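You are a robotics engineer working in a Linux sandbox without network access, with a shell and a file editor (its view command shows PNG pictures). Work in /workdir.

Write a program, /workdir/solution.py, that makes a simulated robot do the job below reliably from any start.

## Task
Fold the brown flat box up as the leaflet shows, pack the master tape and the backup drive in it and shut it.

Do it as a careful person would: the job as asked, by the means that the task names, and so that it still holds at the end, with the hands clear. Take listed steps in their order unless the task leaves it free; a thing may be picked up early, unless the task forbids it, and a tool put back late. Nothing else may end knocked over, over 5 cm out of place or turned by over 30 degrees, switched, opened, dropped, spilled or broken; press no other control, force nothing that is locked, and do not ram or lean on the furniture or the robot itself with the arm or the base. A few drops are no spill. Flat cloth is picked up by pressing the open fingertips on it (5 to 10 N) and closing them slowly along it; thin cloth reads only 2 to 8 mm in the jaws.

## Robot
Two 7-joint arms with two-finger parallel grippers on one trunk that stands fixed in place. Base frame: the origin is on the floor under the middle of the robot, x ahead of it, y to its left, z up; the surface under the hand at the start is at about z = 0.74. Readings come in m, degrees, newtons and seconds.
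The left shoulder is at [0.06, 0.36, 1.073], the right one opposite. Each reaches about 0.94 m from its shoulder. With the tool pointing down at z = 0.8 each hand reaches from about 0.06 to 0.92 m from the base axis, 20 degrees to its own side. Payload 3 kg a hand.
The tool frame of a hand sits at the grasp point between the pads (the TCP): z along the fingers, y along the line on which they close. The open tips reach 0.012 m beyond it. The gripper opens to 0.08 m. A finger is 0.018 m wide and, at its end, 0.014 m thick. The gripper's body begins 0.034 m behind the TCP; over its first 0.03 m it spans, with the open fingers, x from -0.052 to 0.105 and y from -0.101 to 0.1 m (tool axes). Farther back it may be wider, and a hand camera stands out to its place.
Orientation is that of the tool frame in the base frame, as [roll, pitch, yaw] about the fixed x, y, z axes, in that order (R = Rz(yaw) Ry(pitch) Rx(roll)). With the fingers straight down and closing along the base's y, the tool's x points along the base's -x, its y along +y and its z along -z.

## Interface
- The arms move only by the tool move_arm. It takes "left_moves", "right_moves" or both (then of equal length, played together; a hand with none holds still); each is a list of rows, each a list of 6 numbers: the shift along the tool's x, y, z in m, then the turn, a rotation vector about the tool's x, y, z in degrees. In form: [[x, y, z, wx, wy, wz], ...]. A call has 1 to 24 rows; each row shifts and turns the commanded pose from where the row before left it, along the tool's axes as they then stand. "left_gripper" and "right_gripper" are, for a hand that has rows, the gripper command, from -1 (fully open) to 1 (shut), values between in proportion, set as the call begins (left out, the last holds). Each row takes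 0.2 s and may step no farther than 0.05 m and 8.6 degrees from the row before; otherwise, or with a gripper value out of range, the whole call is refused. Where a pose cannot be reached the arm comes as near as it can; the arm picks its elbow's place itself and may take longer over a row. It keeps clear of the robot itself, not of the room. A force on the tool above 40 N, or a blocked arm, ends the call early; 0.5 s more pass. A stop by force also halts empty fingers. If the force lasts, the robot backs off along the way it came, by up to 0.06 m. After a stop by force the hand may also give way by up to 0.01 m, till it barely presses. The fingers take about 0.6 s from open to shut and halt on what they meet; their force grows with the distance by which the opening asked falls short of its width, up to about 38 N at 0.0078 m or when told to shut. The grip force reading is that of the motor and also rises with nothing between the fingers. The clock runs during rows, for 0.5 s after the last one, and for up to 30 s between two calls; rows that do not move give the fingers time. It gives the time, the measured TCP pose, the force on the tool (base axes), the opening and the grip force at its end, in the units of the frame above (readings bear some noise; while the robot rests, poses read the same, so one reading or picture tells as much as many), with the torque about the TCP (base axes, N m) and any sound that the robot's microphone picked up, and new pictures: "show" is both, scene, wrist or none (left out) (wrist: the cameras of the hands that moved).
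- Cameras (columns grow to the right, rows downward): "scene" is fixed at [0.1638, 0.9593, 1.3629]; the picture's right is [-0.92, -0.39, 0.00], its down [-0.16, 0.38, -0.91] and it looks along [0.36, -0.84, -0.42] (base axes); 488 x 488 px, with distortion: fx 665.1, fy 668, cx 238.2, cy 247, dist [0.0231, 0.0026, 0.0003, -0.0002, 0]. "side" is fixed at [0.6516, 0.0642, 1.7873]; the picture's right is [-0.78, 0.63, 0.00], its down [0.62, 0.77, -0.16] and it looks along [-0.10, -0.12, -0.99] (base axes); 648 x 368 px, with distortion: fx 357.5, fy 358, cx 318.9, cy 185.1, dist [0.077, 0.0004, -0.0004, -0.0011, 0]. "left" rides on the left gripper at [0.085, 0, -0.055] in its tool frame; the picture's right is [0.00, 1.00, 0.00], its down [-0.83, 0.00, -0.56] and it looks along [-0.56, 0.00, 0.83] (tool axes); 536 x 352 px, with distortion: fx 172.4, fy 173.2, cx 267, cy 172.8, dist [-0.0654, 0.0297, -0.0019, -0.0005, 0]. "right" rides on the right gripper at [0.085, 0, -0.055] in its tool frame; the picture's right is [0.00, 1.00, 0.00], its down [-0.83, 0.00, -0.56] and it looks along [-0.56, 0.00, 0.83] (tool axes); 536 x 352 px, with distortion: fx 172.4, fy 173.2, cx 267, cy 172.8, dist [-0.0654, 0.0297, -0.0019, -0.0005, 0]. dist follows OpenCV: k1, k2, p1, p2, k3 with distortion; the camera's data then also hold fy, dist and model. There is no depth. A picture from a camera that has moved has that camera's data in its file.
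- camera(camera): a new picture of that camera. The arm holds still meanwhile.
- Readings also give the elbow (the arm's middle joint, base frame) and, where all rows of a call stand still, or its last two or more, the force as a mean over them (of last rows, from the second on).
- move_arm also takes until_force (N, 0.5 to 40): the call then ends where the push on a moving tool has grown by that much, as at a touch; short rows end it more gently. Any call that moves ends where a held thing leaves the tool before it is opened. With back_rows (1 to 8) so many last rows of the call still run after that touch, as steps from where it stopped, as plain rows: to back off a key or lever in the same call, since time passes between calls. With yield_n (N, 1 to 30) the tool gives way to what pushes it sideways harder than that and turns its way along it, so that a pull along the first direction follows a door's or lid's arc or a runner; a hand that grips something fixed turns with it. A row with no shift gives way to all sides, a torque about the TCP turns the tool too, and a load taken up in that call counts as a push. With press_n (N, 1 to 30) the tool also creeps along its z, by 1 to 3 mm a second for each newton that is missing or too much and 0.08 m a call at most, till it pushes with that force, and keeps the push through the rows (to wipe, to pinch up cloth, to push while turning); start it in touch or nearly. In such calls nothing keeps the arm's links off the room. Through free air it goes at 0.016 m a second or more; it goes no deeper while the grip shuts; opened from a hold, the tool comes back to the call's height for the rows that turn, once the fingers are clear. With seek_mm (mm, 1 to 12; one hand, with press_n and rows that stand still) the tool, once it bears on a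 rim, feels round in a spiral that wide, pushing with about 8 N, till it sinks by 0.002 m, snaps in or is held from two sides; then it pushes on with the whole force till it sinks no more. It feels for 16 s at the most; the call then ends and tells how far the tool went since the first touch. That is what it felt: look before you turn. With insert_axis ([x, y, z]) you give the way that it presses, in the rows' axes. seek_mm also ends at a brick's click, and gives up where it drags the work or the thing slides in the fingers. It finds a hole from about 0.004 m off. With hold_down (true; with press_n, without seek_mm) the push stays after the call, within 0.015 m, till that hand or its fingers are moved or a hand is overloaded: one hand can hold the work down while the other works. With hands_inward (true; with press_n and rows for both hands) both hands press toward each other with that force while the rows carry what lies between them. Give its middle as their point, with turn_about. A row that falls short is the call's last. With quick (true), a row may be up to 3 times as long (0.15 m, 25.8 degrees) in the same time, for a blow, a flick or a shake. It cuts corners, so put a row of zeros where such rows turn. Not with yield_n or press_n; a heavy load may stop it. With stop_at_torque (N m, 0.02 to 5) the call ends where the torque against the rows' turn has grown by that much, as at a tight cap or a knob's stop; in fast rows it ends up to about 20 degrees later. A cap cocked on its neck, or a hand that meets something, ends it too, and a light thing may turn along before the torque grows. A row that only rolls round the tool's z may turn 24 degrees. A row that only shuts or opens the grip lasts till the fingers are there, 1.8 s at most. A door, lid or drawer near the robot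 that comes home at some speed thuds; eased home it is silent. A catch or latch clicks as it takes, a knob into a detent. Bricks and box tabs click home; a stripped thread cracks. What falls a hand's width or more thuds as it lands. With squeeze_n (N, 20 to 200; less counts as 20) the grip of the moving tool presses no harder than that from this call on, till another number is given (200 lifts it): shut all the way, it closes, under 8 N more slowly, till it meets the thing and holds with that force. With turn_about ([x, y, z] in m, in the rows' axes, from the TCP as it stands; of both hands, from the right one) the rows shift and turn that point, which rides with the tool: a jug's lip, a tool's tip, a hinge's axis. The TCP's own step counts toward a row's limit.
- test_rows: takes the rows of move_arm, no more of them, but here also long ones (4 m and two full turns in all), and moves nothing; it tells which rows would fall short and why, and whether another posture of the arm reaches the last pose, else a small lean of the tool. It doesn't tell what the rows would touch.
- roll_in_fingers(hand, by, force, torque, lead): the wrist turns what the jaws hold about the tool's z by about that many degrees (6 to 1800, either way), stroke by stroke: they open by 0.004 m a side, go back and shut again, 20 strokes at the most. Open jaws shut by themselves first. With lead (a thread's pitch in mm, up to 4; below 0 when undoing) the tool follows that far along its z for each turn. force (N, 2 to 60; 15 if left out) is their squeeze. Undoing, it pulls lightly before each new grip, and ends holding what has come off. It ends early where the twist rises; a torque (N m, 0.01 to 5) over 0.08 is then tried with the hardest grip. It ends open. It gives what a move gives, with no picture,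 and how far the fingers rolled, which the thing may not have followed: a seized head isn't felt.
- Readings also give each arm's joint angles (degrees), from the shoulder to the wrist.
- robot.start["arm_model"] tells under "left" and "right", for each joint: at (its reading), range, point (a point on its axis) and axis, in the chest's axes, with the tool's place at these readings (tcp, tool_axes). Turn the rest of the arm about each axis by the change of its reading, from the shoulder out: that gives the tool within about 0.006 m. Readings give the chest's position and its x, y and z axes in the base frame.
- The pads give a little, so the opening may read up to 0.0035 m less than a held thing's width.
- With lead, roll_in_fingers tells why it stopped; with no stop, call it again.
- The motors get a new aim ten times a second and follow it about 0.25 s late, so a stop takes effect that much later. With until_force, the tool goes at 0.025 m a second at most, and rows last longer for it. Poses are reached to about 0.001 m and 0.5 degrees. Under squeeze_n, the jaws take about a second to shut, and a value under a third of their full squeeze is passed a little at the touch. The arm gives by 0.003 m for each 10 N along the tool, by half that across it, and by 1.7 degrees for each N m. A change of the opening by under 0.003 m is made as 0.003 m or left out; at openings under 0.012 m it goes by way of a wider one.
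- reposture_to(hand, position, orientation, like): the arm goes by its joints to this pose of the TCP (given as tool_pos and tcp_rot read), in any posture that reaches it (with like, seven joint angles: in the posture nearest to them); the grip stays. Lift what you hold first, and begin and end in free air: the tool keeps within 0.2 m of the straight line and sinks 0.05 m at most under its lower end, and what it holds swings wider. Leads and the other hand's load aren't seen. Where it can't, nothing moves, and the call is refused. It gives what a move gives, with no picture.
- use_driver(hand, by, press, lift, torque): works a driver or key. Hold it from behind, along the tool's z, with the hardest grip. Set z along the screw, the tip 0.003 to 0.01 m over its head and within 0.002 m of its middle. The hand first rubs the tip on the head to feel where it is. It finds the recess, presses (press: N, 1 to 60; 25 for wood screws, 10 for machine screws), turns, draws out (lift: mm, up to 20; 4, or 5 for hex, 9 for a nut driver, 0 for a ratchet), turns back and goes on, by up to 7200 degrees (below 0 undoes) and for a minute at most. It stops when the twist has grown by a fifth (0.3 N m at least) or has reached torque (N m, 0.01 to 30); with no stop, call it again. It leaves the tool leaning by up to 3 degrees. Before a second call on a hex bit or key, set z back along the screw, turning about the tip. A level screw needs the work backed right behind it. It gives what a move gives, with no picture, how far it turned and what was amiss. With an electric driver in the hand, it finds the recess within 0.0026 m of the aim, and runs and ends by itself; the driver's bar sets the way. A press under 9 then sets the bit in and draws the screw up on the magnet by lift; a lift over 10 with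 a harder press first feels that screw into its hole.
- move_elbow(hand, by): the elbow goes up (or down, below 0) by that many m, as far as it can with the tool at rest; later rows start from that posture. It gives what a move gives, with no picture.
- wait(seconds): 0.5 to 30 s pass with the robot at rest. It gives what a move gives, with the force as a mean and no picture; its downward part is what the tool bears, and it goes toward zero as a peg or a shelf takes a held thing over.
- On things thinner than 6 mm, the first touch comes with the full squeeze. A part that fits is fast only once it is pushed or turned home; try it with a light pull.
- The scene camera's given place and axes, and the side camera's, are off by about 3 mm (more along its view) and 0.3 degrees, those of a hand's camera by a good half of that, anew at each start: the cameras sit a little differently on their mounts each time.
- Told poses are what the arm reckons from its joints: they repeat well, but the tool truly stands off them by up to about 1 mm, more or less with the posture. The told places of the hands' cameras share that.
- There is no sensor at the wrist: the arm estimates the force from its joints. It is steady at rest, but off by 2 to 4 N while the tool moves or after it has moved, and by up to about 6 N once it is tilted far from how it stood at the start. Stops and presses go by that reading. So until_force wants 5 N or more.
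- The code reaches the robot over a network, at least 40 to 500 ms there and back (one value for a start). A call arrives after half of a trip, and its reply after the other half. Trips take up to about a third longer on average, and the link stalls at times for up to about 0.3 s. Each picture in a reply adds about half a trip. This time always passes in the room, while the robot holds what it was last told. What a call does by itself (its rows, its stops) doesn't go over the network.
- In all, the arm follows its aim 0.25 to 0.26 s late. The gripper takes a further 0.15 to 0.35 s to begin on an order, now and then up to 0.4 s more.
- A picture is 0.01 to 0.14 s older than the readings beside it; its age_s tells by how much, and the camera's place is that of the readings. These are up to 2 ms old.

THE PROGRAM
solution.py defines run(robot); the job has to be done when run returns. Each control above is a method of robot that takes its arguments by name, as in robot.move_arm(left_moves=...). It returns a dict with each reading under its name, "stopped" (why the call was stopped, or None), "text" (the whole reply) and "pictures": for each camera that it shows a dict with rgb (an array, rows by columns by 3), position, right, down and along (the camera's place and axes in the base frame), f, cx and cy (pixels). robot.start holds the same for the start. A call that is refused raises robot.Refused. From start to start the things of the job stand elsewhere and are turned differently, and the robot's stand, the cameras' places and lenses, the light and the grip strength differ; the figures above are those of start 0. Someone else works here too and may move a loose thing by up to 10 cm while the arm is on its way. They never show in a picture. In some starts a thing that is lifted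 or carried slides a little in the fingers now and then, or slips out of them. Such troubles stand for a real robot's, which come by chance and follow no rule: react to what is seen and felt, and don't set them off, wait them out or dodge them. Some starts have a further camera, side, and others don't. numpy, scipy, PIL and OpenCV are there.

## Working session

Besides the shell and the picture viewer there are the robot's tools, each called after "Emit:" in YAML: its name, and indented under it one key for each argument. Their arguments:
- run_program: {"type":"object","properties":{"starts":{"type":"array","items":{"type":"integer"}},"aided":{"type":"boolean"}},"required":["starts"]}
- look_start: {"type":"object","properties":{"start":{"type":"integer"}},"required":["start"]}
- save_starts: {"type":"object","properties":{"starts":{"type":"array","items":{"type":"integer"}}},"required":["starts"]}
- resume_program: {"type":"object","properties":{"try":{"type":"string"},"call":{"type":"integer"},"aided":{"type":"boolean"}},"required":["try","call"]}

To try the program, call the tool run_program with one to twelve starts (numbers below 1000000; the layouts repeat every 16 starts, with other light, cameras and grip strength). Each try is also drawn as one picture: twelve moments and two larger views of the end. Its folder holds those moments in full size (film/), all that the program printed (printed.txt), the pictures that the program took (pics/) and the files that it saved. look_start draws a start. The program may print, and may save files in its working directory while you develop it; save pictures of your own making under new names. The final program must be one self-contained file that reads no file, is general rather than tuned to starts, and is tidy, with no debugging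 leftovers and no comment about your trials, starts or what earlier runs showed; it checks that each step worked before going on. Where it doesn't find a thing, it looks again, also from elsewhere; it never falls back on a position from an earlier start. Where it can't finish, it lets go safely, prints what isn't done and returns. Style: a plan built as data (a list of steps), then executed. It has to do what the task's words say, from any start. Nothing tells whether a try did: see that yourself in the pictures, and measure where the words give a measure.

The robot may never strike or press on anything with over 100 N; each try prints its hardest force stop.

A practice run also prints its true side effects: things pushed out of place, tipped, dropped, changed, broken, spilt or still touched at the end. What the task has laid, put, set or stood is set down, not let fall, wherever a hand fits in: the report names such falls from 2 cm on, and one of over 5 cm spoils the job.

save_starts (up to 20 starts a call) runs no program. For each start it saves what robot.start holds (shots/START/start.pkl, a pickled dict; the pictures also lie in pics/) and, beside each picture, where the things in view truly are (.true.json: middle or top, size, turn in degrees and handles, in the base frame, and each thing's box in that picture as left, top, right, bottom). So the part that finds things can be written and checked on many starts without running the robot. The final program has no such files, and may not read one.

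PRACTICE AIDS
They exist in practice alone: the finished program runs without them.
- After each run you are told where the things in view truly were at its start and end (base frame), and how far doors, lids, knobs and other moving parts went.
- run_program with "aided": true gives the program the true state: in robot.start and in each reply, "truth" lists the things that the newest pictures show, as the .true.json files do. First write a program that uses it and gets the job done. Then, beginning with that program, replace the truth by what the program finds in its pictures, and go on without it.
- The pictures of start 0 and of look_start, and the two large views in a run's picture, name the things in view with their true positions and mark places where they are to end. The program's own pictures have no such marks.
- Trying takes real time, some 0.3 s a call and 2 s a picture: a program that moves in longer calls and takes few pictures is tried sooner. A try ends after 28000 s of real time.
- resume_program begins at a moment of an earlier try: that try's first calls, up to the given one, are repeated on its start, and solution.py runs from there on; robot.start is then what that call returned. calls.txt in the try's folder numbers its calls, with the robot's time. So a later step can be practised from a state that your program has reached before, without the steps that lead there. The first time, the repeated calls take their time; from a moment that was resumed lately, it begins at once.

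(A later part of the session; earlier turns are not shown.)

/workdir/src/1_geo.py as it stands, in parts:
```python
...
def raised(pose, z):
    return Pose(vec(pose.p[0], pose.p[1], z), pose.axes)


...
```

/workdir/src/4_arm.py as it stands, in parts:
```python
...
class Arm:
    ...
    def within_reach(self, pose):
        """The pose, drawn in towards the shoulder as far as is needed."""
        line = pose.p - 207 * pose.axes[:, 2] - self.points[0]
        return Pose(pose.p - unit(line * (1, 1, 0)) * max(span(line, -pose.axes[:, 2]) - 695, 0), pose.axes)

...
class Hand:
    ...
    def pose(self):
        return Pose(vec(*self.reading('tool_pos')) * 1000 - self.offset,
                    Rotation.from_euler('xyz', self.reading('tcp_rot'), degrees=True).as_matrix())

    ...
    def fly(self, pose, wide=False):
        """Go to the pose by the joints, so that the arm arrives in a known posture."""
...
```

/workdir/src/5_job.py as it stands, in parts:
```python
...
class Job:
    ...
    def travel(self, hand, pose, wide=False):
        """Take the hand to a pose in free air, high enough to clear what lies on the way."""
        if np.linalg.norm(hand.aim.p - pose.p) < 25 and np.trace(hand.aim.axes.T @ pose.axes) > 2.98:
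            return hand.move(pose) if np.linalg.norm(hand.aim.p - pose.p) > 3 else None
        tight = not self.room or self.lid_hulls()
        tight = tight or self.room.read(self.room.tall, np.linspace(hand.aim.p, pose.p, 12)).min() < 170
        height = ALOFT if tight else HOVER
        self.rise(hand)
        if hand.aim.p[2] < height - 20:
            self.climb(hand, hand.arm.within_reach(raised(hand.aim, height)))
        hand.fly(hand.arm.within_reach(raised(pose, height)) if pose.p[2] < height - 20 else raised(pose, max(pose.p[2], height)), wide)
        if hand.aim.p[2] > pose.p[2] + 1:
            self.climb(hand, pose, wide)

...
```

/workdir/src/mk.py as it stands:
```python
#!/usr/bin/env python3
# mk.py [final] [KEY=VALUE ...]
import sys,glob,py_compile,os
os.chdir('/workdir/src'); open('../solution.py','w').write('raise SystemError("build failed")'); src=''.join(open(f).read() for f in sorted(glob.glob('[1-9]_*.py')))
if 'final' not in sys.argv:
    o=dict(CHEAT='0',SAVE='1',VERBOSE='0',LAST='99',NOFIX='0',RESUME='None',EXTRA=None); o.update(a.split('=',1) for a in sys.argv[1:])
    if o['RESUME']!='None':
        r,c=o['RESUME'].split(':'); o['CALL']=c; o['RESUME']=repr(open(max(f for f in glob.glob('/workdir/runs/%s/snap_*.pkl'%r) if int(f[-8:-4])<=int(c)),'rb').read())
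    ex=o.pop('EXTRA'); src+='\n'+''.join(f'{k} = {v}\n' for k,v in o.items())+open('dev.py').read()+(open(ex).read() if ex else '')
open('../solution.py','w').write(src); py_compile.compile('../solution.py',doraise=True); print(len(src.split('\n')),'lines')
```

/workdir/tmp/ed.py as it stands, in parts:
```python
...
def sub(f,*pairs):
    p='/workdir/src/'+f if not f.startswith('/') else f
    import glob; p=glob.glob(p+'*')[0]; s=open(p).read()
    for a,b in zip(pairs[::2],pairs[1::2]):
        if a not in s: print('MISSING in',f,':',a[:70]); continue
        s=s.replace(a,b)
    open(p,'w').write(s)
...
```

```bash
cd /workdir/tmp; cat ed.py; cat > e.py <<'EOF'
from ed import *
sub('5_', """        hand.fly(hand.arm.within_reach(raised(pose, height)) if pose.p[2] < height - 20 else raised(pose, max(pose.p[2], height)), wide)
""", """        over = raised(pose, max(pose.p[2], height))
        hand.fly(hand.arm.within_reach(over) if pose.p[2] < height - 20 else over, wide)
""")
EOF
python3 e.py; cd ../src; ./mk.py; cd ../tmp; cat lib.py; nproc; time python3 dry.py 2>&1 | cut -c1-260 | head -60
```

```text
import sys
def sub(f,*pairs):
    p='/workdir/src/'+f if not f.startswith('/') else f
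    import glob; p=glob.glob(p+'*')[0]; s=open(p).read()
    for a,b in zip(pairs[::2],pairs[1::2]):
        if a not in s: print('MISSING in',f,':',a[:70]); continue
        s=s.replace(a,b)
    open(p,'w').write(s)
def between(f,a,b,new):
    import glob; p=glob.glob(('' if f[0]=='/' else '/workdir/src/')+f+'*')[0]; s=open(p).read(); i=s.index(a); j=s.index(b,i) if b else len(s)
    open(p,'w').write(s[:i]+new+s[j:])
1847 lines
import glob,pickle,sys
exec(''.join(open(f).read() for f in sorted(glob.glob('/workdir/src/[1-9]_*.py'))))
np.set_printoptions(precision=0,suppress=True,linewidth=200)
un=lambda b: np.unpackbits(b)[:GRID[...,0].size].reshape(GRID.shape[:2])>0
2
0 n388 4>578,90,-83 (13:R-1) 16>508,4,-60
     13:arm1r
1 n432 4>422,33,-124 8>520,-8,-75 16>436,-20,-65 22>484,4,-50
     
2 n417 9>532,-32,-85 16>508,-8,-60
     
3 n455 6>471,-73,-102 13>520,-44,-74 16>448,-116,-59 22>520,-80,-40
     3~:tall-2l
4 n441 8>520,4,-75 16>436,-20,-65 22>484,4,-50
     10:ik-2l
5 n408 4>530,43,-92 13>532,16,-85 16>496,-8,-60 (22:T-3)
     
6 n384 13>544,-20,-85 16>508,4,-60
     
7 n410 10>544,4,-84 16>508,4,-59
     
8 n427 4>425,-13,-88 9>544,-32,-85 16>448,-68,-70 20>496,-20,-55
     21:ik-15l
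9 n448 4>535,-80,153 4>458,-105,-120 8>520,-56,-85 16>448,-116,-60 22>520,-80,-40
     
10 n448 4>503,122,-105 11>520,4,-75 16>436,4,-65 22>484,4,-50
     18:leaf7r
11 n424 4>531,31,-88 16>508,4,-60
     
12 n420 9>520,-56,-75 16>436,-56,-65 22>508,-32,-45
     
13 n414 9>568,-44,-85 16>460,-116,-65 22>532,-68,-50
     
real	4m15.307s
user	7m56.307s
sys	0m21.400s
```

Emit:
run_program:
  starts: [129,131,132,137,142,143,136,147,148,153,140,141]
  aided: true

```text
start 129: the program ran to its end; ended at 1168 s after 603 calls; force stops 0; side effects: none; picture: runs/114_start129/film.png
truly, at the start (base frame, m): brown flat box middle [0.517, -0.051, 0.741], turned -124.0 degrees; master tape middle [0.708, 0.113, 0.748], turned 129.0 degrees; brown flat box inside top [0.519, -0.052, 0.743], turned -124.0 degrees; backup drive middle [0.48, 0.165, 0.749], turned -7.0 degrees; yellow key cap middle [0.528, 0.226, 0.747], turned -78.0 degrees; brown strip knob middle [0.468, 0.226, 0.749], turned -80.0 degrees; white strip knob middle [0.528, 0.278, 0.749], turned -65.0 degrees; orange fader cap middle [0.468, 0.278, 0.748], turned -105.0 degrees; green strip knob middle [0.528, 0.33, 0.749], turned -45.0 degrees; purple strip knob middle [0.408, 0.278, 0.749], turned -110.0 degrees; red key cap middle [0.468, 0.33, 0.747], turned -78.0 degrees; brown strip knob middle [0.408, 0.33, 0.749], turned -125.0 degrees; brown flat box left front ear middle [0.495, 0.094, 0.741], turned to -0.0 degrees (shut 90.0, open 0.0); brown flat box right lid wing middle [0.622, -0.242, 0.741], turned to 0.0 degrees (shut 90.0, open 0.0); brown flat box right back ear middle [0.537, -0.195, 0.741], turned to 0.0 degrees (shut 90.0, open 0.0); brown flat box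 lid middle [0.675, -0.159, 0.741], turned to 0.0 degrees (shut 90.0, open 0.0)
truly, at the end (base frame, m): brown flat box middle [0.479, -0.011, 0.741], turned -50.0 degrees; master tape middle [0.451, 0.021, 0.751], turned 40.0 degrees; brown flat box inside top [0.481, -0.009, 0.743], turned -50.0 degrees; backup drive middle [0.499, -0.031, 0.752], turned 39.0 degrees; brown strip knob middle [0.408, 0.33, 0.749], turned -125.0 degrees; red key cap middle [0.468, 0.33, 0.747], turned -78.0 degrees; purple strip knob middle [0.408, 0.278, 0.749], turned -110.0 degrees; channel strip plinth middle [0.463, 0.59, 0.782], turned -90.0 degrees; orange fader cap middle [0.468, 0.278, 0.748], turned -105.0 degrees; green strip knob middle [0.528, 0.33, 0.749], turned -45.0 degrees; white strip knob middle [0.528, 0.278, 0.749], turned -65.0 degrees; brown strip knob middle [0.468, 0.226, 0.749], turned -80.0 degrees; channel strip hood middle [0.583, 0.59, 0.765], turned -90.0 degrees; leaflet middle [0.69, -0.523, 0.873], turned -102.0 degrees; yellow key cap middle [0.528, 0.226, 0.747], turned -78.0 degrees
truly, parts that move: brown flat box left front ear turns from 90 (shut) to 0 (open) degrees: -0 at the start, -78.8 to 161.9 on the way, 89.5 at the end; brown flat box right lid wing turns from 90 (shut) to 0 (open) degrees: 0 at the start, -0.1 to 172 on the way, 95 at the end; brown flat box right back ear turns from 90 (shut) to 0 (open) degrees: 0 at the start, -78.9 to 160.3 on the way, 89.5 at the end; brown flat box lid turns from 90 (shut) to 0 (open) degrees: 0 at the start, -0.1 to 91.5 on the way, 91.5 at the end; brown flat box back wall turns from 90 (shut) to 0 (open) degrees: -0 at the start, -0.5 to 90.6 on the way, 89.1 at the end; brown flat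 box lid flap turns from 90 (shut) to 0 (open) degrees: 0 at the start, 0 to 112.6 on the way, 88.5 at the end; brown flat box right side turns from 90 (shut) to 0 (open) degrees: 0 at the start, 0 to 161.6 on the way, 89.6 at the end; brown flat box left lid wing turns from 90 (shut) to 0 (open) degrees: 0 at the start, -0.1 to 172 on the way, 90.7 at the end
  the master tape is not in the jaws
the box is done

start 131: the program ran to its end; ended at 1174 s after 568 calls; force stops 0; side effects: none; picture: runs/114_start131/film.png
truly, at the start (base frame, m): brown flat box middle [0.509, -0.211, 0.741], turned -103.0 degrees; master tape middle [0.421, 0.037, 0.748], turned -40.0 degrees; brown flat box inside top [0.511, -0.212, 0.743], turned -103.0 degrees; backup drive middle [0.578, 0.004, 0.749], turned -110.0 degrees; brown strip knob middle [0.468, 0.126, 0.749], turned -80.0 degrees; yellow key cap middle [0.528, 0.126, 0.747], turned -78.0 degrees; orange fader cap middle [0.468, 0.178, 0.748], turned -105.0 degrees; white strip knob middle [0.528, 0.178, 0.749], turned -65.0 degrees; purple strip knob middle [0.408, 0.178, 0.749], turned -110.0 degrees; leaflet middle [0.595, -0.616, 0.873], turned -95.0 degrees; brown flat box left front ear middle [0.435, -0.084, 0.741], turned to -0.0 degrees (shut 90.0, open 0.0); brown flat box right side middle [0.486, -0.317, 0.741], turned to 0.0 degrees (shut 90.0, open 0.0); red key cap middle [0.468, 0.23, 0.747], turned -78.0 degrees; green strip knob middle [0.528, 0.23, 0.749], turned -45.0 degrees; brown flat box left side middle [0.533, -0.106, 0.741], turned to 0.0 degrees (shut 90.0, open 0.0); brown flat box right back ear middle [0.581, -0.338, 0.741], turned to 0.0 degrees (shut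 90.0, open 0.0)
truly, at the end (base frame, m): brown flat box middle [0.516, -0.084, 0.741], turned -40.0 degrees; master tape middle [0.482, -0.057, 0.751], turned -129.0 degrees; brown flat box inside top [0.517, -0.082, 0.743], turned -40.0 degrees; backup drive middle [0.536, -0.101, 0.752], turned 59.0 degrees; channel strip plinth middle [0.463, 0.49, 0.782], turned -90.0 degrees; channel strip hood middle [0.583, 0.49, 0.765], turned -90.0 degrees; brown strip knob middle [0.408, 0.23, 0.749], turned -125.0 degrees; leaflet middle [0.595, -0.616, 0.873], turned -95.0 degrees; red key cap middle [0.468, 0.23, 0.747], turned -78.0 degrees; green strip knob middle [0.528, 0.23, 0.749], turned -45.0 degrees; purple strip knob middle [0.408, 0.178, 0.749], turned -110.0 degrees; brown flat box wall top middle [0.469, -0.14, 0.785], turned to 80.0 degrees (shut 90.0, open 0.0); orange fader cap middle [0.468, 0.178, 0.748], turned -105.0 degrees; brown flat box right front ear middle [0.515, -0.178, 0.763], turned to 89.5 degrees (shut 90.0, open 0.0); brown flat box front wall middle [0.467, -0.143, 0.763], turned to 89.4 degrees (shut 90.0, open 0.0); brown flat box inner wall middle [0.471, -0.137, 0.765], turned to 98.9 degrees (shut 90.0, open 0.0)
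truly, parts that move: brown flat box left front ear turns from 90 (shut) to 0 (open) degrees: -0 at the start, -78.9 to 162.7 on the way, 89.5 at the end; brown flat box right side turns from 90 (shut) to 0 (open) degrees: 0 at the start, 0 to 161.6 on the way, 89.6 at the end; brown flat box left side turns from 90 (shut) to 0 (open) degrees: 0 at the start, -0.1 to 161.4 on the way, 89.2 at the end; brown flat box right back ear turns from 90 (shut) to 0 (open) degrees: 0 at the start, -78.8 to 162 on the way, 89.5 at the end; brown flat box right front ear turns from 90 (shut) to 0 (open) degrees: -0 at the start, -78.8 to 162.5 on the way, 89.5 at the end; brown flat box right lid wing turns from 90 (shut) to 0 (open) degrees: 0 at the start, -0.1 to 172 on the way, 95.3 at the end; brown flat box back wall turns from 90 (shut) to 0 (open) degrees: -0 at the start, -0.2 to 90.6 on the way, 90 at the end; brown flat box front wall turns from 90 (shut) to 0 (open) degrees: -0 at the start, -0.3 to 90.7 on the way, 89.4 at the end
the box is done

start 132: the program ran to its end; ended at 1001 s after 553 calls; force stops 0; side effects: none; picture: runs/114_start132/film.png
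truly, at the start (base frame, m): brown flat box middle [0.399, -0.129, 0.741], turned -87.0 degrees; master tape middle [0.345, 0.124, 0.748], turned 133.0 degrees; brown flat box inside top [0.401, -0.129, 0.743], turned -87.0 degrees; backup drive middle [0.634, 0.173, 0.749], turned -158.0 degrees; brown flat box right back ear middle [0.503, -0.231, 0.741], turned to 0.0 degrees (shut 90.0, open 0.0); brown flat box right lid wing middle [0.598, -0.216, 0.741], turned to 0.0 degrees (shut 90.0, open 0.0); brown strip knob middle [0.468, 0.226, 0.749], turned -80.0 degrees; yellow key cap middle [0.528, 0.226, 0.747], turned -78.0 degrees; white strip knob middle [0.528, 0.278, 0.749], turned -65.0 degrees; orange fader cap middle [0.468, 0.278, 0.748], turned -105.0 degrees; purple strip knob middle [0.408, 0.278, 0.749], turned -110.0 degrees; brown flat box right side middle [0.405, -0.237, 0.741], turned to 0.0 degrees (shut 90.0, open 0.0); brown flat box back wall middle [0.497, -0.123, 0.741], turned to -0.0 degrees (shut 90.0, open 0.0); green strip knob middle [0.528, 0.33, 0.749], turned -45.0 degrees; brown flat box lid middle [0.59, -0.118, 0.741], turned to 0.0 degrees (shut 90.0, open 0.0); red key cap middle [0.468, 0.33, 0.747], turned -78.0 degrees
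truly, at the end (base frame, m): brown flat box middle [0.435, -0.009, 0.741], turned -65.0 degrees; master tape middle [0.418, 0.028, 0.751], turned -155.0 degrees; brown flat box inside top [0.436, -0.009, 0.743], turned -65.0 degrees; backup drive middle [0.345, 0.358, 0.749], turned -120.0 degrees; purple strip knob middle [0.408, 0.278, 0.749], turned -110.0 degrees; brown strip knob middle [0.408, 0.33, 0.749], turned -125.0 degrees; orange fader cap middle [0.468, 0.278, 0.748], turned -105.0 degrees; red key cap middle [0.468, 0.33, 0.747], turned -78.0 degrees; brown strip knob middle [0.468, 0.226, 0.749], turned -80.0 degrees; white strip knob middle [0.528, 0.278, 0.749], turned -65.0 degrees; green strip knob middle [0.528, 0.33, 0.749], turned -45.0 degrees; yellow key cap middle [0.528, 0.226, 0.747], turned -78.0 degrees; brown flat box left side middle [0.398, 0.069, 0.763], turned to 88.6 degrees (shut 90.0, open 0.0); brown flat box left back ear middle [0.477, 0.08, 0.763], turned to 82.4 degrees (shut 90.0, open 0.0); brown flat box left lid wing middle [0.537, 0.13, 0.83], turned to 90.5 degrees (shut 90.0, open 0.0); brown flat box left front ear middle [0.343, 0.014, 0.764], turned to 89.7 degrees (shut 90.0, open 0.0)
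truly, parts that move: brown flat box right back ear turns from 90 (shut) to 0 (open) degrees: 0 at the start, -78.8 to 161.2 on the way, 85 at the end; brown flat box right lid wing turns from 90 (shut) to 0 (open) degrees: 0 at the start, -0.1 to 172 on the way, 95.1 at the end; brown flat box right side turns from 90 (shut) to 0 (open) degrees: 0 at the start, -0.1 to 161.7 on the way, 90.2 at the end; brown flat box back wall turns from 90 (shut) to 0 (open) degrees: -0 at the start, -0.5 to 55.1 on the way, 32.3 at the end; brown flat box lid turns from 90 (shut) to 0 (open) degrees: 0 at the start, -0.1 to 38.7 on the way, 14.5 at the end; brown flat box lid flap turns from 90 (shut) to 0 (open) degrees: 0 at the start, 0 to 112.4 on the way, 55.5 at the end; brown flat box right front ear turns from 90 (shut) to 0 (open) degrees: -0 at the start, -78.8 to 160.6 on the way, 89.6 at the end; brown flat box left lid wing turns from 90 (shut) to 0 (open) degrees: 0 at the start, -0.1 to 172 on the way, 90.5 at the end
  the backup drive is not in the jaws
  the left hand fell short
  the left hand fell short
  the left hand fell short
  the left hand fell short
  the left hand fell short
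  the left hand fell short
  the left hand fell short
not done: pack the backup drive

start 137: the program ran to its end; ended at 1591 s after 675 calls; force stops 3, the hardest at 40 N; side effects: none; picture: runs/114_start137/film.png
truly, at the start (base frame, m): brown flat box middle [0.508, -0.149, 0.741], turned 153.0 degrees; master tape middle [0.33, 0.054, 0.748], turned -43.0 degrees; brown flat box inside top [0.507, -0.15, 0.743], turned 153.0 degrees; backup drive middle [0.626, 0.068, 0.749], turned 83.0 degrees; brown flat box back wall middle [0.463, -0.236, 0.741], turned to -0.0 degrees (shut 90.0, open 0.0); red key cap middle [0.468, 0.23, 0.747], turned -78.0 degrees; orange fader cap middle [0.468, 0.178, 0.748], turned -105.0 degrees; green strip knob middle [0.528, 0.23, 0.749], turned -45.0 degrees; white strip knob middle [0.528, 0.178, 0.749], turned -65.0 degrees; brown strip knob middle [0.408, 0.23, 0.749], turned -125.0 degrees; brown strip knob middle [0.468, 0.126, 0.749], turned -80.0 degrees; brown flat box left back ear middle [0.56, -0.285, 0.741], turned to 0.0 degrees (shut 90.0, open 0.0); purple strip knob middle [0.408, 0.178, 0.749], turned -110.0 degrees; brown flat box right back ear middle [0.368, -0.187, 0.741], turned to 0.0 degrees (shut 90.0, open 0.0); brown flat box lid middle [0.421, -0.319, 0.741], turned to 0.0 degrees (shut 90.0, open 0.0); yellow key cap middle [0.528, 0.126, 0.747], turned -78.0 degrees
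truly, at the end (base frame, m): brown flat box middle [0.518, -0.082, 0.741], turned -40.0 degrees; brown flat box inside top [0.519, -0.081, 0.743], turned -40.0 degrees; channel strip plinth middle [0.463, 0.49, 0.782], turned -90.0 degrees; channel strip hood middle [0.583, 0.49, 0.765], turned -90.0 degrees; brown strip knob middle [0.408, 0.23, 0.749], turned -125.0 degrees; red key cap middle [0.468, 0.23, 0.747], turned -78.0 degrees; green strip knob middle [0.528, 0.23, 0.749], turned -45.0 degrees; purple strip knob middle [0.408, 0.178, 0.749], turned -110.0 degrees; brown flat box wall top middle [0.471, -0.139, 0.785], turned to 81.7 degrees (shut 90.0, open 0.0); orange fader cap middle [0.468, 0.178, 0.748], turned -105.0 degrees; brown flat box right front ear middle [0.517, -0.177, 0.763], turned to 89.5 degrees (shut 90.0, open 0.0); leaflet middle [0.653, -0.635, 0.873], turned -102.0 degrees; brown flat box front wall middle [0.469, -0.141, 0.763], turned to 89.4 degrees (shut 90.0, open 0.0); white strip knob middle [0.528, 0.178, 0.749], turned -65.0 degrees; brown flat box inner wall middle [0.474, -0.136, 0.764], turned to 97.2 degrees (shut 90.0, open 0.0); brown flat box lid flap middle [0.476, -0.133, 0.762], turned to 88.1 degrees (shut 90.0, open 0.0)
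truly, parts that move: brown flat box back wall turns from 90 (shut) to 0 (open) degrees: -0 at the start, -0.6 to 90.6 on the way, 90 at the end; brown flat box left back ear turns from 90 (shut) to 0 (open) degrees: 0 at the start, -78.9 to 160.1 on the way, 89.5 at the end; brown flat box right back ear turns from 90 (shut) to 0 (open) degrees: 0 at the start, -78.9 to 161.1 on the way, 89.5 at the end; brown flat box lid turns from 90 (shut) to 0 (open) degrees: 0 at the start, -0.1 to 92.2 on the way, 92.2 at the end; brown flat box left side turns from 90 (shut) to 0 (open) degrees: 0 at the start, -0.1 to 161.5 on the way, 89.3 at the end; brown flat box right side turns from 90 (shut) to 0 (open) degrees: 0 at the start, -0.1 to 161.6 on the way, 89.6 at the end; brown flat box left lid wing turns from 90 (shut) to 0 (open) degrees: 0 at the start, -0.1 to 172 on the way, 90.6 at the end; brown flat box right lid wing turns from 90 (shut) to 0 (open) degrees: 0 at the start, -0.1 to 172 on the way, 96.4 at the end
  the left hand stopped in row 9 (right hand): the force on the tool passed its 
  the left hand stopped in row 5 (right hand): the force on the tool passed its 
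  the left hand stopped in row 8 (right hand): the force on the tool passed its 
the box is done

start 142: the program ran to its end; ended at 1237 s after 592 calls; force stops 1, the hardest at 40 N; side effects: none; picture: runs/114_start142/film.png
truly, at the start (base frame, m): brown flat box middle [0.599, -0.245, 0.741], turned -76.0 degrees; master tape middle [0.457, -0.038, 0.748], turned 150.0 degrees; brown flat box inside top [0.601, -0.245, 0.743], turned -76.0 degrees; backup drive middle [0.657, 0.011, 0.749], turned 121.0 degrees; brown flat box right front ear middle [0.529, -0.375, 0.741], turned to -0.0 degrees (shut 90.0, open 0.0); brown flat box inner wall middle [0.456, -0.282, 0.741], turned to 0.0 degrees (shut 90.0, open 0.0); brown flat box wall top middle [0.48, -0.276, 0.741], turned to -0.0 degrees (shut 90.0, open 0.0); brown flat box front wall middle [0.504, -0.269, 0.741], turned to -0.0 degrees (shut 90.0, open 0.0); brown flat box right side middle [0.626, -0.35, 0.741], turned to 0.0 degrees (shut 90.0, open 0.0); brown strip knob middle [0.568, 0.126, 0.749], turned -80.0 degrees; purple strip knob middle [0.508, 0.178, 0.749], turned -110.0 degrees; orange fader cap middle [0.568, 0.178, 0.748], turned -105.0 degrees; yellow key cap middle [0.628, 0.126, 0.747], turned -78.0 degrees; brown strip knob middle [0.508, 0.23, 0.749], turned -125.0 degrees; white strip knob middle [0.628, 0.178, 0.749], turned -65.0 degrees; brown flat box left front ear middle [0.476, -0.165, 0.741], turned to -0.0 degrees (shut 90.0, open 0.0)
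truly, at the end (base frame, m): brown flat box middle [0.542, -0.12, 0.741], turned -45.0 degrees; master tape middle [0.509, -0.093, 0.751], turned 44.0 degrees; brown flat box inside top [0.543, -0.119, 0.743], turned -45.0 degrees; backup drive middle [0.562, -0.144, 0.752], turned -135.0 degrees; channel strip plinth middle [0.563, 0.49, 0.782], turned -90.0 degrees; brown flat box wall top middle [0.49, -0.172, 0.785], turned to 81.1 degrees (shut 90.0, open 0.0); brown strip knob middle [0.508, 0.23, 0.749], turned -125.0 degrees; brown flat box front wall middle [0.488, -0.175, 0.763], turned to 89.4 degrees (shut 90.0, open 0.0); brown flat box inner wall middle [0.493, -0.17, 0.764], turned to 97.9 degrees (shut 90.0, open 0.0); brown flat box lid flap middle [0.495, -0.167, 0.765], turned to 89.2 degrees (shut 90.0, open 0.0); red key cap middle [0.568, 0.23, 0.747], turned -78.0 degrees; purple strip knob middle [0.508, 0.178, 0.749], turned -110.0 degrees; brown flat box left front ear middle [0.448, -0.13, 0.763], turned to 89.5 degrees (shut 90.0, open 0.0); channel strip hood middle [0.683, 0.49, 0.765], turned -90.0 degrees
truly, parts that move: brown flat box right front ear turns from 90 (shut) to 0 (open) degrees: -0 at the start, -78.9 to 158.4 on the way, 89.6 at the end; brown flat box inner wall turns from 90 (shut) to 0 (open) degrees: 0 at the start, 0 to 154.4 on the way, 97.9 at the end; brown flat box wall top turns from 90 (shut) to 0 (open) degrees: -0 at the start, -0 to 82.7 on the way, 81.1 at the end; brown flat box front wall turns from 90 (shut) to 0 (open) degrees: -0 at the start, -0.3 to 90.7 on the way, 89.4 at the end; brown flat box right side turns from 90 (shut) to 0 (open) degrees: 0 at the start, -0.1 to 161.4 on the way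, 90.1 at the end; brown flat box left front ear turns from 90 (shut) to 0 (open) degrees: -0 at the start, -78.9 to 161.3 on the way, 89.5 at the end; brown flat box right back ear turns from 90 (shut) to 0 (open) degrees: 0 at the start, -78.9 to 158.5 on the way, 89.5 at the end; brown flat box back wall turns from 90 (shut) to 0 (open) degrees: -0 at the start, -0.3 to 90.6 on the way, 90 at the end
  a finger came down on something beside the master tape
  the left hand stopped in row 3 (right hand): the force on the tool passed its 
the box is done

start 143: the program ran to its end; ended at 1333 s after 574 calls; force stops 2, the hardest at 40 N; side effects: none; picture: runs/114_start143/film.png
truly, at the start (base frame, m): brown flat box middle [0.522, -0.026, 0.741], turned -107.0 degrees; master tape middle [0.433, 0.242, 0.748], turned -119.0 degrees; brown flat box inside top [0.524, -0.027, 0.743], turned -107.0 degrees; backup drive middle [0.608, 0.198, 0.749], turned 93.0 degrees; purple strip knob middle [0.458, 0.328, 0.749], turned -110.0 degrees; brown strip knob middle [0.518, 0.276, 0.749], turned -80.0 degrees; orange fader cap middle [0.518, 0.328, 0.748], turned -105.0 degrees; brown flat box right back ear middle [0.584, -0.158, 0.741], turned to 0.0 degrees (shut 90.0, open 0.0); brown strip knob middle [0.458, 0.38, 0.749], turned -125.0 degrees; brown flat box right lid wing middle [0.679, -0.178, 0.741], turned to 0.0 degrees (shut 90.0, open 0.0); red key cap middle [0.518, 0.38, 0.747], turned -78.0 degrees; yellow key cap middle [0.578, 0.276, 0.747], turned -78.0 degrees; white strip knob middle [0.578, 0.328, 0.749], turned -65.0 degrees; brown flat box right side middle [0.49, -0.13, 0.741], turned to 0.0 degrees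 (shut 90.0, open 0.0); brown flat box back wall middle [0.616, -0.056, 0.741], turned to -0.0 degrees (shut 90.0, open 0.0); green strip knob middle [0.578, 0.38, 0.749], turned -45.0 degrees
truly, at the end (base frame, m): brown flat box middle [0.509, 0.001, 0.741], turned -59.0 degrees; master tape middle [0.484, 0.037, 0.751], turned 31.0 degrees; brown flat box inside top [0.51, 0.002, 0.743], turned -59.0 degrees; backup drive middle [0.523, -0.026, 0.752], turned 30.0 degrees; brown strip knob middle [0.458, 0.38, 0.749], turned -125.0 degrees; purple strip knob middle [0.458, 0.328, 0.749], turned -110.0 degrees; red key cap middle [0.518, 0.38, 0.747], turned -78.0 degrees; orange fader cap middle [0.518, 0.328, 0.748], turned -105.0 degrees; brown strip knob middle [0.518, 0.276, 0.749], turned -80.0 degrees; green strip knob middle [0.578, 0.38, 0.749], turned -45.0 degrees; white strip knob middle [0.578, 0.328, 0.749], turned -65.0 degrees; leaflet middle [0.699, -0.468, 0.873], turned -98.0 degrees; channel strip plinth middle [0.513, 0.64, 0.782], turned -90.0 degrees; yellow key cap middle [0.578, 0.276, 0.747], turned -78.0 degrees
truly, parts that move: brown flat box right back ear turns from 90 (shut) to 0 (open) degrees: 0 at the start, -78.9 to 164.5 on the way, 89.5 at the end; brown flat box right lid wing turns from 90 (shut) to 0 (open) degrees: 0 at the start, -0.1 to 172 on the way, 96.9 at the end; brown flat box right side turns from 90 (shut) to 0 (open) degrees: 0 at the start, -0.1 to 161.7 on the way, 90.1 at the end; brown flat box back wall turns from 90 (shut) to 0 (open) degrees: -0 at the start, -0.5 to 90.6 on the way, 89.9 at the end; brown flat box lid turns from 90 (shut) to 0 (open) degrees: 0 at the start, -0.2 to 90.9 on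 the way, 90.9 at the end; brown flat box lid flap turns from 90 (shut) to 0 (open) degrees: 0 at the start, 0 to 116.3 on the way, 89.3 at the end; brown flat box left front ear turns from 90 (shut) to 0 (open) degrees: -0 at the start, -78.9 to 162.9 on the way, 89.5 at the end; brown flat box right front ear turns from 90 (shut) to 0 (open) degrees: -0 at the start, -78.9 to 164 on the way, 89.6 at the end
  the right hand stopped in row 3 (left hand): the force on the tool passed its 
  the right hand stopped in row 2 (right hand): the force on the tool passed its
the box is done

start 136: the program ran to its end; ended at 1157 s after 553 calls; force stops 0; side effects: none; picture: runs/114_start136/film.png
truly, at the start (base frame, m): brown flat box middle [0.581, -0.195, 0.741], turned -88.0 degrees; master tape middle [0.615, 0.003, 0.748], turned -29.0 degrees; brown flat box inside top [0.583, -0.195, 0.743], turned -88.0 degrees; backup drive middle [0.731, 0.043, 0.749], turned 87.0 degrees; brown strip knob middle [0.568, 0.176, 0.749], turned -80.0 degrees; brown flat box right front ear middle [0.485, -0.306, 0.741], turned to -0.0 degrees (shut 90.0, open 0.0); purple strip knob middle [0.508, 0.228, 0.749], turned -110.0 degrees; orange fader cap middle [0.568, 0.228, 0.748], turned -105.0 degrees; brown flat box right side middle [0.585, -0.303, 0.741], turned to 0.0 degrees (shut 90.0, open 0.0); yellow key cap middle [0.628, 0.176, 0.747], turned -78.0 degrees; white strip knob middle [0.628, 0.228, 0.749], turned -65.0 degrees; brown strip knob middle [0.508, 0.28, 0.749], turned -125.0 degrees; red key cap middle [0.568, 0.28, 0.747], turned -78.0 degrees; green strip knob middle [0.628, 0.28, 0.749], turned -45.0 degrees; brown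 flat box front wall middle [0.483, -0.198, 0.741], turned to -0.0 degrees (shut 90.0, open 0.0); brown flat box wall top middle [0.458, -0.198, 0.741], turned to -0.0 degrees (shut 90.0, open 0.0)
truly, at the end (base frame, m): brown flat box middle [0.516, -0.063, 0.741], turned -50.0 degrees; master tape middle [0.485, -0.033, 0.751], turned 40.0 degrees; brown flat box inside top [0.518, -0.062, 0.743], turned -50.0 degrees; backup drive middle [0.536, -0.088, 0.752], turned -140.0 degrees; brown strip knob middle [0.508, 0.28, 0.749], turned -125.0 degrees; channel strip plinth middle [0.563, 0.54, 0.782], turned -90.0 degrees; purple strip knob middle [0.508, 0.228, 0.749], turned -110.0 degrees; red key cap middle [0.568, 0.28, 0.747], turned -78.0 degrees; orange fader cap middle [0.568, 0.228, 0.748], turned -105.0 degrees; brown flat box right front ear middle [0.499, -0.156, 0.763], turned to 89.6 degrees (shut 90.0, open 0.0); brown flat box wall top middle [0.46, -0.111, 0.785], turned to 80.3 degrees (shut 90.0, open 0.0); green strip knob middle [0.628, 0.28, 0.749], turned -45.0 degrees
truly, parts that move: brown flat box right front ear turns from 90 (shut) to 0 (open) degrees: -0 at the start, -78.9 to 158 on the way, 89.6 at the end; brown flat box right side turns from 90 (shut) to 0 (open) degrees: 0 at the start, 0 to 161.5 on the way, 90 at the end; brown flat box front wall turns from 90 (shut) to 0 (open) degrees: -0 at the start, -0.3 to 90.7 on the way, 89.4 at the end; brown flat box wall top turns from 90 (shut) to 0 (open) degrees: -0 at the start, -0 to 82.8 on the way, 80.3 at the end; brown flat box inner wall turns from 90 (shut) to 0 (open) degrees: 0 at the start, 0 to 154.3 on the way, 98.6 at the end; brown flat box right back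 ear turns from 90 (shut) to 0 (open) degrees: 0 at the start, -78.9 to 158.4 on the way, 89.5 at the end; brown flat box back wall turns from 90 (shut) to 0 (open) degrees: -0 at the start, -0.2 to 90.6 on the way, 88.7 at the end; brown flat box left front ear turns from 90 (shut) to 0 (open) degrees: -0 at the start, -78.8 to 158.4 on the way, 89.5 at the end
the box is done

start 147: the program ran to its end; ended at 1137 s after 588 calls; force stops 0; side effects: none; picture: runs/114_start147/film.png
truly, at the start (base frame, m): brown flat box middle [0.509, -0.211, 0.741], turned -103.0 degrees; master tape middle [0.421, 0.037, 0.748], turned -40.0 degrees; brown flat box inside top [0.511, -0.212, 0.743], turned -103.0 degrees; backup drive middle [0.578, 0.004, 0.749], turned -110.0 degrees; brown flat box right side middle [0.486, -0.317, 0.741], turned to 0.0 degrees (shut 90.0, open 0.0); brown flat box right back ear middle [0.581, -0.338, 0.741], turned to 0.0 degrees (shut 90.0, open 0.0); brown flat box right front ear middle [0.388, -0.294, 0.741], turned to -0.0 degrees (shut 90.0, open 0.0); brown flat box back wall middle [0.605, -0.233, 0.741], turned to -0.0 degrees (shut 90.0, open 0.0); yellow key cap middle [0.528, 0.126, 0.747], turned -78.0 degrees; white strip knob middle [0.528, 0.178, 0.749], turned -65.0 degrees; brown flat box front wall middle [0.414, -0.19, 0.741], turned to -0.0 degrees (shut 90.0, open 0.0); brown flat box right lid wing middle [0.677, -0.35, 0.741], turned to 0.0 degrees (shut 90.0, open 0.0); green strip knob middle [0.528, 0.23, 0.749], turned -45.0 degrees; brown flat box wall top middle [0.389, -0.184, 0.741], turned to -0.0 degrees (shut 90.0, open 0.0); brown strip knob middle [0.468, 0.126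, 0.749], turned -80.0 degrees; orange fader cap middle [0.468, 0.178, 0.748], turned -105.0 degrees
truly, at the end (base frame, m): brown flat box middle [0.517, -0.106, 0.741], turned -34.0 degrees; master tape middle [0.481, -0.082, 0.751], turned -125.0 degrees; brown flat box inside top [0.518, -0.105, 0.743], turned -34.0 degrees; backup drive middle [0.541, -0.12, 0.752], turned 52.0 degrees; channel strip plinth middle [0.463, 0.49, 0.782], turned -90.0 degrees; channel strip hood middle [0.583, 0.49, 0.765], turned -90.0 degrees; brown strip knob middle [0.408, 0.23, 0.749], turned -125.0 degrees; leaflet middle [0.595, -0.616, 0.873], turned -95.0 degrees; red key cap middle [0.468, 0.23, 0.747], turned -78.0 degrees; brown flat box wall top middle [0.475, -0.167, 0.785], turned to 82.1 degrees (shut 90.0, open 0.0); green strip knob middle [0.528, 0.23, 0.749], turned -45.0 degrees; purple strip knob middle [0.408, 0.178, 0.749], turned -110.0 degrees; brown flat box right front ear middle [0.524, -0.2, 0.763], turned to 89.5 degrees (shut 90.0, open 0.0); brown flat box front wall middle [0.473, -0.169, 0.763], turned to 89.4 degrees (shut 90.0, open 0.0); brown flat box inner wall middle [0.477, -0.164, 0.764], turned to 96.9 degrees (shut 90.0, open 0.0); brown flat box lid flap middle [0.479, -0.16, 0.766], turned to 88.0 degrees (shut 90.0, open 0.0)
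truly, parts that move: brown flat box right side turns from 90 (shut) to 0 (open) degrees: 0 at the start, -0.1 to 161.6 on the way, 89.6 at the end; brown flat box right back ear turns from 90 (shut) to 0 (open) degrees: 0 at the start, -78.9 to 159.3 on the way, 89.5 at the end; brown flat box right front ear turns from 90 (shut) to 0 (open) degrees: -0 at the start, -78.9 to 159.5 on the way, 89.5 at the end; brown flat box back wall turns from 90 (shut) to 0 (open) degrees: -0 at the start, -0.2 to 90.6 on the way, 88.8 at the end; brown flat box front wall turns from 90 (shut) to 0 (open) degrees: -0 at the start, -0.3 to 90.7 on the way, 89.4 at the end; brown flat box right lid wing turns from 90 (shut) to 0 (open) degrees: 0 at the start, -0.1 to 172 on the way, 95.4 at the end; brown flat box wall top turns from 90 (shut) to 0 (open) degrees: -0 at the start, -0 to 83.8 on the way, 82.1 at the end; brown flat box lid turns from 90 (shut) to 0 (open) degrees: 0 at the start, -0.1 to 91.9 on the way, 91.9 at the end
  the backup drive slipped out
the box is done

start 148: the program ran to its end; ended at 1135 s after 583 calls; force stops 0; side effects: none; picture: runs/114_start148/film.png
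truly, at the start (base frame, m): brown flat box middle [0.399, -0.129, 0.741], turned -87.0 degrees; master tape middle [0.345, 0.124, 0.748], turned 133.0 degrees; brown flat box inside top [0.401, -0.129, 0.743], turned -87.0 degrees; backup drive middle [0.634, 0.172, 0.749], turned -158.0 degrees; yellow key cap middle [0.528, 0.226, 0.747], turned -78.0 degrees; white strip knob middle [0.528, 0.278, 0.749], turned -65.0 degrees; green strip knob middle [0.528, 0.33, 0.749], turned -45.0 degrees; brown strip knob middle [0.468, 0.226, 0.749], turned -80.0 degrees; orange fader cap middle [0.468, 0.278, 0.748], turned -105.0 degrees; brown flat box right back ear middle [0.503, -0.231, 0.741], turned to 0.0 degrees (shut 90.0, open 0.0); red key cap middle [0.468, 0.33, 0.747], turned -78.0 degrees; brown flat box right lid wing middle [0.598, -0.216, 0.741], turned to 0.0 degrees (shut 90.0, open 0.0); purple strip knob middle [0.408, 0.278, 0.749], turned -110.0 degrees; brown flat box right side middle [0.405, -0.237, 0.741], turned to 0.0 degrees (shut 90.0, open 0.0); brown strip knob middle [0.408, 0.33, 0.749], turned -125.0 degrees; brown flat box back wall middle [0.497, -0.123, 0.741], turned to -0.0 degrees (shut 90.0, open 0.0)
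truly, at the end (base frame, m): brown flat box middle [0.48, -0.011, 0.741], turned -50.0 degrees; master tape middle [0.452, 0.023, 0.751], turned 41.0 degrees; brown flat box inside top [0.481, -0.01, 0.743], turned -50.0 degrees; backup drive middle [0.499, -0.035, 0.752], turned 40.0 degrees; leaflet middle [0.58, -0.523, 0.873], turned -106.0 degrees; brown strip knob middle [0.408, 0.33, 0.749], turned -125.0 degrees; red key cap middle [0.468, 0.33, 0.747], turned -78.0 degrees; purple strip knob middle [0.408, 0.278, 0.749], turned -110.0 degrees; orange fader cap middle [0.468, 0.278, 0.748], turned -105.0 degrees; channel strip plinth middle [0.463, 0.59, 0.782], turned -90.0 degrees; green strip knob middle [0.528, 0.33, 0.749], turned -45.0 degrees; white strip knob middle [0.528, 0.278, 0.749], turned -65.0 degrees; brown strip knob middle [0.468, 0.226, 0.749], turned -80.0 degrees; channel strip hood middle [0.583, 0.59, 0.765], turned -90.0 degrees; yellow key cap middle [0.528, 0.226, 0.747], turned -78.0 degrees
truly, parts that move: brown flat box right back ear turns from 90 (shut) to 0 (open) degrees: 0 at the start, -78.8 to 160.7 on the way, 89.4 at the end; brown flat box right lid wing turns from 90 (shut) to 0 (open) degrees: 0 at the start, -0.1 to 172 on the way, 94.7 at the end; brown flat box right side turns from 90 (shut) to 0 (open) degrees: 0 at the start, -0.1 to 161.5 on the way, 89.6 at the end; brown flat box back wall turns from 90 (shut) to 0 (open) degrees: -0 at the start, -0.3 to 90.6 on the way, 88.3 at the end; brown flat box lid turns from 90 (shut) to 0 (open) degrees: 0 at the start, -0.1 to 92.9 on the way, 92.9 at the end; brown flat box lid flap turns from 90 (shut) to 0 (open) degrees: 0 at the start, 0 to 115 on the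 way, 87 at the end; brown flat box right front ear turns from 90 (shut) to 0 (open) degrees: -0 at the start, -78.9 to 160.1 on the way, 89.5 at the end; brown flat box front wall turns from 90 (shut) to 0 (open) degrees: -0 at the start, -0.3 to 90.6 on the way, 89.4 at the end
the box is done

start 153: the program ran to its end; ended at 1359 s after 716 calls; force stops 4, the hardest at 40 N; side effects: none; picture: runs/114_start153/film.png
truly, at the start (base frame, m): brown flat box middle [0.508, -0.149, 0.741], turned 153.0 degrees; master tape middle [0.33, 0.054, 0.748], turned -43.0 degrees; brown flat box inside top [0.507, -0.15, 0.743], turned 153.0 degrees; backup drive middle [0.626, 0.068, 0.749], turned 83.0 degrees; white strip knob middle [0.528, 0.178, 0.749], turned -65.0 degrees; yellow key cap middle [0.528, 0.126, 0.747], turned -78.0 degrees; green strip knob middle [0.528, 0.23, 0.749], turned -45.0 degrees; orange fader cap middle [0.468, 0.178, 0.748], turned -105.0 degrees; brown strip knob middle [0.468, 0.126, 0.749], turned -80.0 degrees; red key cap middle [0.468, 0.23, 0.747], turned -78.0 degrees; purple strip knob middle [0.408, 0.178, 0.749], turned -110.0 degrees; brown strip knob middle [0.408, 0.23, 0.749], turned -125.0 degrees; brown flat box back wall middle [0.463, -0.236, 0.741], turned to -0.0 degrees (shut 90.0, open 0.0); brown flat box inner wall middle [0.575, -0.017, 0.741], turned to 0.0 degrees (shut 90.0, open 0.0); brown flat box right back ear middle [0.368, -0.187, 0.741], turned to 0.0 degrees (shut 90.0, open 0.0); brown flat box lid middle [0.421, -0.319, 0.741], turned to 0.0 degrees (shut 90.0, open 0.0)
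truly, at the end (base frame, m): brown flat box middle [0.517, -0.082, 0.741], turned -40.0 degrees; master tape middle [0.483, -0.054, 0.751], turned -131.0 degrees; brown flat box inside top [0.518, -0.08, 0.743], turned -40.0 degrees; backup drive middle [0.542, -0.099, 0.752], turned -131.0 degrees; channel strip plinth middle [0.463, 0.49, 0.782], turned -90.0 degrees; channel strip hood middle [0.583, 0.49, 0.765], turned -90.0 degrees; brown strip knob middle [0.408, 0.23, 0.749], turned -125.0 degrees; red key cap middle [0.468, 0.23, 0.747], turned -78.0 degrees; green strip knob middle [0.528, 0.23, 0.749], turned -45.0 degrees; purple strip knob middle [0.408, 0.178, 0.749], turned -110.0 degrees; brown flat box wall top middle [0.47, -0.138, 0.785], turned to 82.3 degrees (shut 90.0, open 0.0); orange fader cap middle [0.468, 0.178, 0.748], turned -105.0 degrees; brown flat box right front ear middle [0.516, -0.176, 0.763], turned to 89.5 degrees (shut 90.0, open 0.0); leaflet middle [0.653, -0.635, 0.873], turned -102.0 degrees; brown flat box front wall middle [0.468, -0.14, 0.763], turned to 89.4 degrees (shut 90.0, open 0.0); brown flat box inner wall middle [0.472, -0.135, 0.764], turned to 96.7 degrees (shut 90.0, open 0.0)
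truly, parts that move: brown flat box back wall turns from 90 (shut) to 0 (open) degrees: -0 at the start, -0.4 to 90.6 on the way, 89.8 at the end; brown flat box inner wall turns from 90 (shut) to 0 (open) degrees: 0 at the start, 0 to 141.1 on the way, 96.7 at the end; brown flat box right back ear turns from 90 (shut) to 0 (open) degrees: 0 at the start, -78.9 to 160.9 on the way, 89.5 at the end; brown flat box lid turns from 90 (shut) to 0 (open) degrees: 0 at the start, -0.1 to 92.2 on the way, 92.2 at the end; brown flat box left back ear turns from 90 (shut) to 0 (open) degrees: 0 at the start, -78.9 to 160.5 on the way, 89.5 at the end; brown flat box right side turns from 90 (shut) to 0 (open) degrees: 0 at the start, -0.1 to 161.5 on the way, 89.6 at the end; brown flat box left side turns from 90 (shut) to 0 (open) degrees: 0 at the start, 0 to 161.7 on the way, 89.3 at the end; brown flat box right lid wing turns from 90 (shut) to 0 (open) degrees: 0 at the start, -0.1 to 172 on the way, 95.1 at the end
  the left hand stopped in row 10 (right hand): the force on the tool passed its
  the left hand stopped in row 5 (right hand): the force on the tool passed its 
  the left hand stopped in row 6 (right hand): the force on the tool passed its 
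  the right hand stopped in row 6 (right hand): the force on the tool passed its
  a finger came down on something beside the master tape
the box is done

start 140: the program ran to its end; ended at 1270 s after 563 calls; force stops 0; side effects: none; picture: runs/114_start140/film.png
truly, at the start (base frame, m): brown flat box middle [0.426, -0.099, 0.741], turned -68.0 degrees; master tape middle [0.457, 0.114, 0.748], turned -167.0 degrees; brown flat box inside top [0.427, -0.099, 0.743], turned -68.0 degrees; backup drive middle [0.639, 0.129, 0.749], turned 164.0 degrees; brown flat box right side middle [0.467, -0.199, 0.741], turned to 0.0 degrees (shut 90.0, open 0.0); brown flat box right back ear middle [0.557, -0.162, 0.741], turned to 0.0 degrees (shut 90.0, open 0.0); brown flat box right front ear middle [0.374, -0.237, 0.741], turned to -0.0 degrees (shut 90.0, open 0.0); brown flat box back wall middle [0.517, -0.062, 0.741], turned to -0.0 degrees (shut 90.0, open 0.0); green strip knob middle [0.528, 0.28, 0.749], turned -45.0 degrees; brown flat box right lid wing middle [0.643, -0.116, 0.741], turned to 0.0 degrees (shut 90.0, open 0.0); white strip knob middle [0.528, 0.228, 0.749], turned -65.0 degrees; red key cap middle [0.468, 0.28, 0.747], turned -78.0 degrees; brown flat box front wall middle [0.335, -0.137, 0.741], turned to -0.0 degrees (shut 90.0, open 0.0); leaflet middle [0.747, 0.54, 0.873], turned -90.0 degrees; brown flat box lid middle [0.603, -0.026, 0.741], turned to 0.0 degrees (shut 90.0, open 0.0); orange fader cap middle [0.468, 0.228, 0.748], turned -105.0 degrees
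truly, at the end (base frame, m): brown flat box middle [0.492, -0.022, 0.741], turned -45.0 degrees; master tape middle [0.461, 0.007, 0.751], turned -135.0 degrees; brown flat box inside top [0.493, -0.021, 0.743], turned -45.0 degrees; backup drive middle [0.515, -0.042, 0.752], turned -137.0 degrees; channel strip plinth middle [0.463, 0.54, 0.782], turned -90.0 degrees; brown strip knob middle [0.408, 0.28, 0.749], turned -125.0 degrees; red key cap middle [0.468, 0.28, 0.747], turned -78.0 degrees; purple strip knob middle [0.408, 0.228, 0.749], turned -110.0 degrees; green strip knob middle [0.528, 0.28, 0.749], turned -45.0 degrees; channel strip hood middle [0.583, 0.54, 0.765], turned -90.0 degrees; orange fader cap middle [0.468, 0.228, 0.748], turned -105.0 degrees; white strip knob middle [0.528, 0.228, 0.749], turned -65.0 degrees; leaflet middle [0.672, -0.567, 0.873], turned -108.0 degrees; brown strip knob middle [0.468, 0.176, 0.749], turned -80.0 degrees; yellow key cap middle [0.528, 0.176, 0.747], turned -78.0 degrees
truly, parts that move: brown flat box right side turns from 90 (shut) to 0 (open) degrees: 0 at the start, -0.1 to 161.8 on the way, 89.8 at the end; brown flat box right back ear turns from 90 (shut) to 0 (open) degrees: 0 at the start, -78.9 to 160.1 on the way, 89.5 at the end; brown flat box right front ear turns from 90 (shut) to 0 (open) degrees: -0 at the start, -78.9 to 159 on the way, 89.5 at the end; brown flat box back wall turns from 90 (shut) to 0 (open) degrees: -0 at the start, -0.5 to 90.6 on the way, 89.6 at the end; brown flat box right lid wing turns from 90 (shut) to 0 (open) degrees: 0 at the start, -0.1 to 172 on the way, 97 at the end; brown flat box front wall turns from 90 (shut) to 0 (open) degrees: -0 at the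 start, -0.3 to 90.7 on the way, 89.4 at the end; brown flat box lid turns from 90 (shut) to 0 (open) degrees: 0 at the start, -0.1 to 92 on the way, 92 at the end; brown flat box wall top turns from 90 (shut) to 0 (open) degrees: -0 at the start, -0 to 83 on the way, 80.4 at the end
  the master tape is not in the jaws
the box is done

start 141: the program ran to its end; ended at 1112 s after 533 calls; force stops 0; side effects: none; picture: runs/114_start141/film.png
truly, at the start (base frame, m): brown flat box middle [0.485, -0.162, 0.741], turned -105.0 degrees; master tape middle [0.49, 0.045, 0.748], turned 116.0 degrees; brown flat box inside top [0.487, -0.163, 0.743], turned -105.0 degrees; backup drive middle [0.63, 0.005, 0.749], turned -174.0 degrees; white strip knob middle [0.578, 0.178, 0.749], turned -65.0 degrees; green strip knob middle [0.578, 0.23, 0.749], turned -45.0 degrees; yellow key cap middle [0.578, 0.126, 0.747], turned -78.0 degrees; brown flat box right side middle [0.457, -0.267, 0.741], turned to 0.0 degrees (shut 90.0, open 0.0); orange fader cap middle [0.518, 0.178, 0.748], turned -105.0 degrees; brown strip knob middle [0.518, 0.126, 0.749], turned -80.0 degrees; red key cap middle [0.518, 0.23, 0.747], turned -78.0 degrees; brown flat box right back ear middle [0.551, -0.292, 0.741], turned to 0.0 degrees (shut 90.0, open 0.0); brown flat box right front ear middle [0.36, -0.24, 0.741], turned to -0.0 degrees (shut 90.0, open 0.0); purple strip knob middle [0.458, 0.178, 0.749], turned -110.0 degrees; brown strip knob middle [0.458, 0.23, 0.749], turned -125.0 degrees; brown flat box back wall middle [0.58, -0.188, 0.741], turned to -0.0 degrees (shut 90.0, open 0.0)
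truly, at the end (base frame, m): brown flat box middle [0.528, -0.07, 0.741], turned -50.0 degrees; master tape middle [0.498, -0.04, 0.751], turned -141.0 degrees; brown flat box inside top [0.53, -0.069, 0.743], turned -50.0 degrees; backup drive middle [0.548, -0.093, 0.752], turned 39.0 degrees; channel strip plinth middle [0.513, 0.49, 0.782], turned -90.0 degrees; brown strip knob middle [0.458, 0.23, 0.749], turned -125.0 degrees; channel strip hood middle [0.633, 0.49, 0.765], turned -90.0 degrees; red key cap middle [0.518, 0.23, 0.747], turned -78.0 degrees; purple strip knob middle [0.458, 0.178, 0.749], turned -110.0 degrees; green strip knob middle [0.578, 0.23, 0.749], turned -45.0 degrees; orange fader cap middle [0.518, 0.178, 0.748], turned -105.0 degrees; brown flat box wall top middle [0.472, -0.117, 0.785], turned to 81.2 degrees (shut 90.0, open 0.0); leaflet middle [0.677, -0.616, 0.873], turned -104.0 degrees; brown flat box front wall middle [0.469, -0.119, 0.763], turned to 89.4 degrees (shut 90.0, open 0.0)
truly, parts that move: brown flat box right side turns from 90 (shut) to 0 (open) degrees: 0 at the start, -0.1 to 161.2 on the way, 89.6 at the end; brown flat box right back ear turns from 90 (shut) to 0 (open) degrees: 0 at the start, -78.9 to 159.4 on the way, 89.5 at the end; brown flat box right front ear turns from 90 (shut) to 0 (open) degrees: -0 at the start, -78.9 to 158.8 on the way, 89.5 at the end; brown flat box back wall turns from 90 (shut) to 0 (open) degrees: -0 at the start, -0.6 to 90.6 on the way, 89.5 at the end; brown flat box right lid wing turns from 90 (shut) to 0 (open) degrees: 0 at the start, -0.1 to 172 on the way, 95.9 at the end; brown flat box front wall turns from 90 (shut) to 0 (open) degrees: -0 at the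 start, -0.3 to 90.7 on the way, 89.4 at the end; brown flat box wall top turns from 90 (shut) to 0 (open) degrees: -0 at the start, -0 to 83.4 on the way, 81.2 at the end; brown flat box inner wall turns from 90 (shut) to 0 (open) degrees: 0 at the start, 0 to 154.5 on the way, 97.7 at the end
the box is done
```

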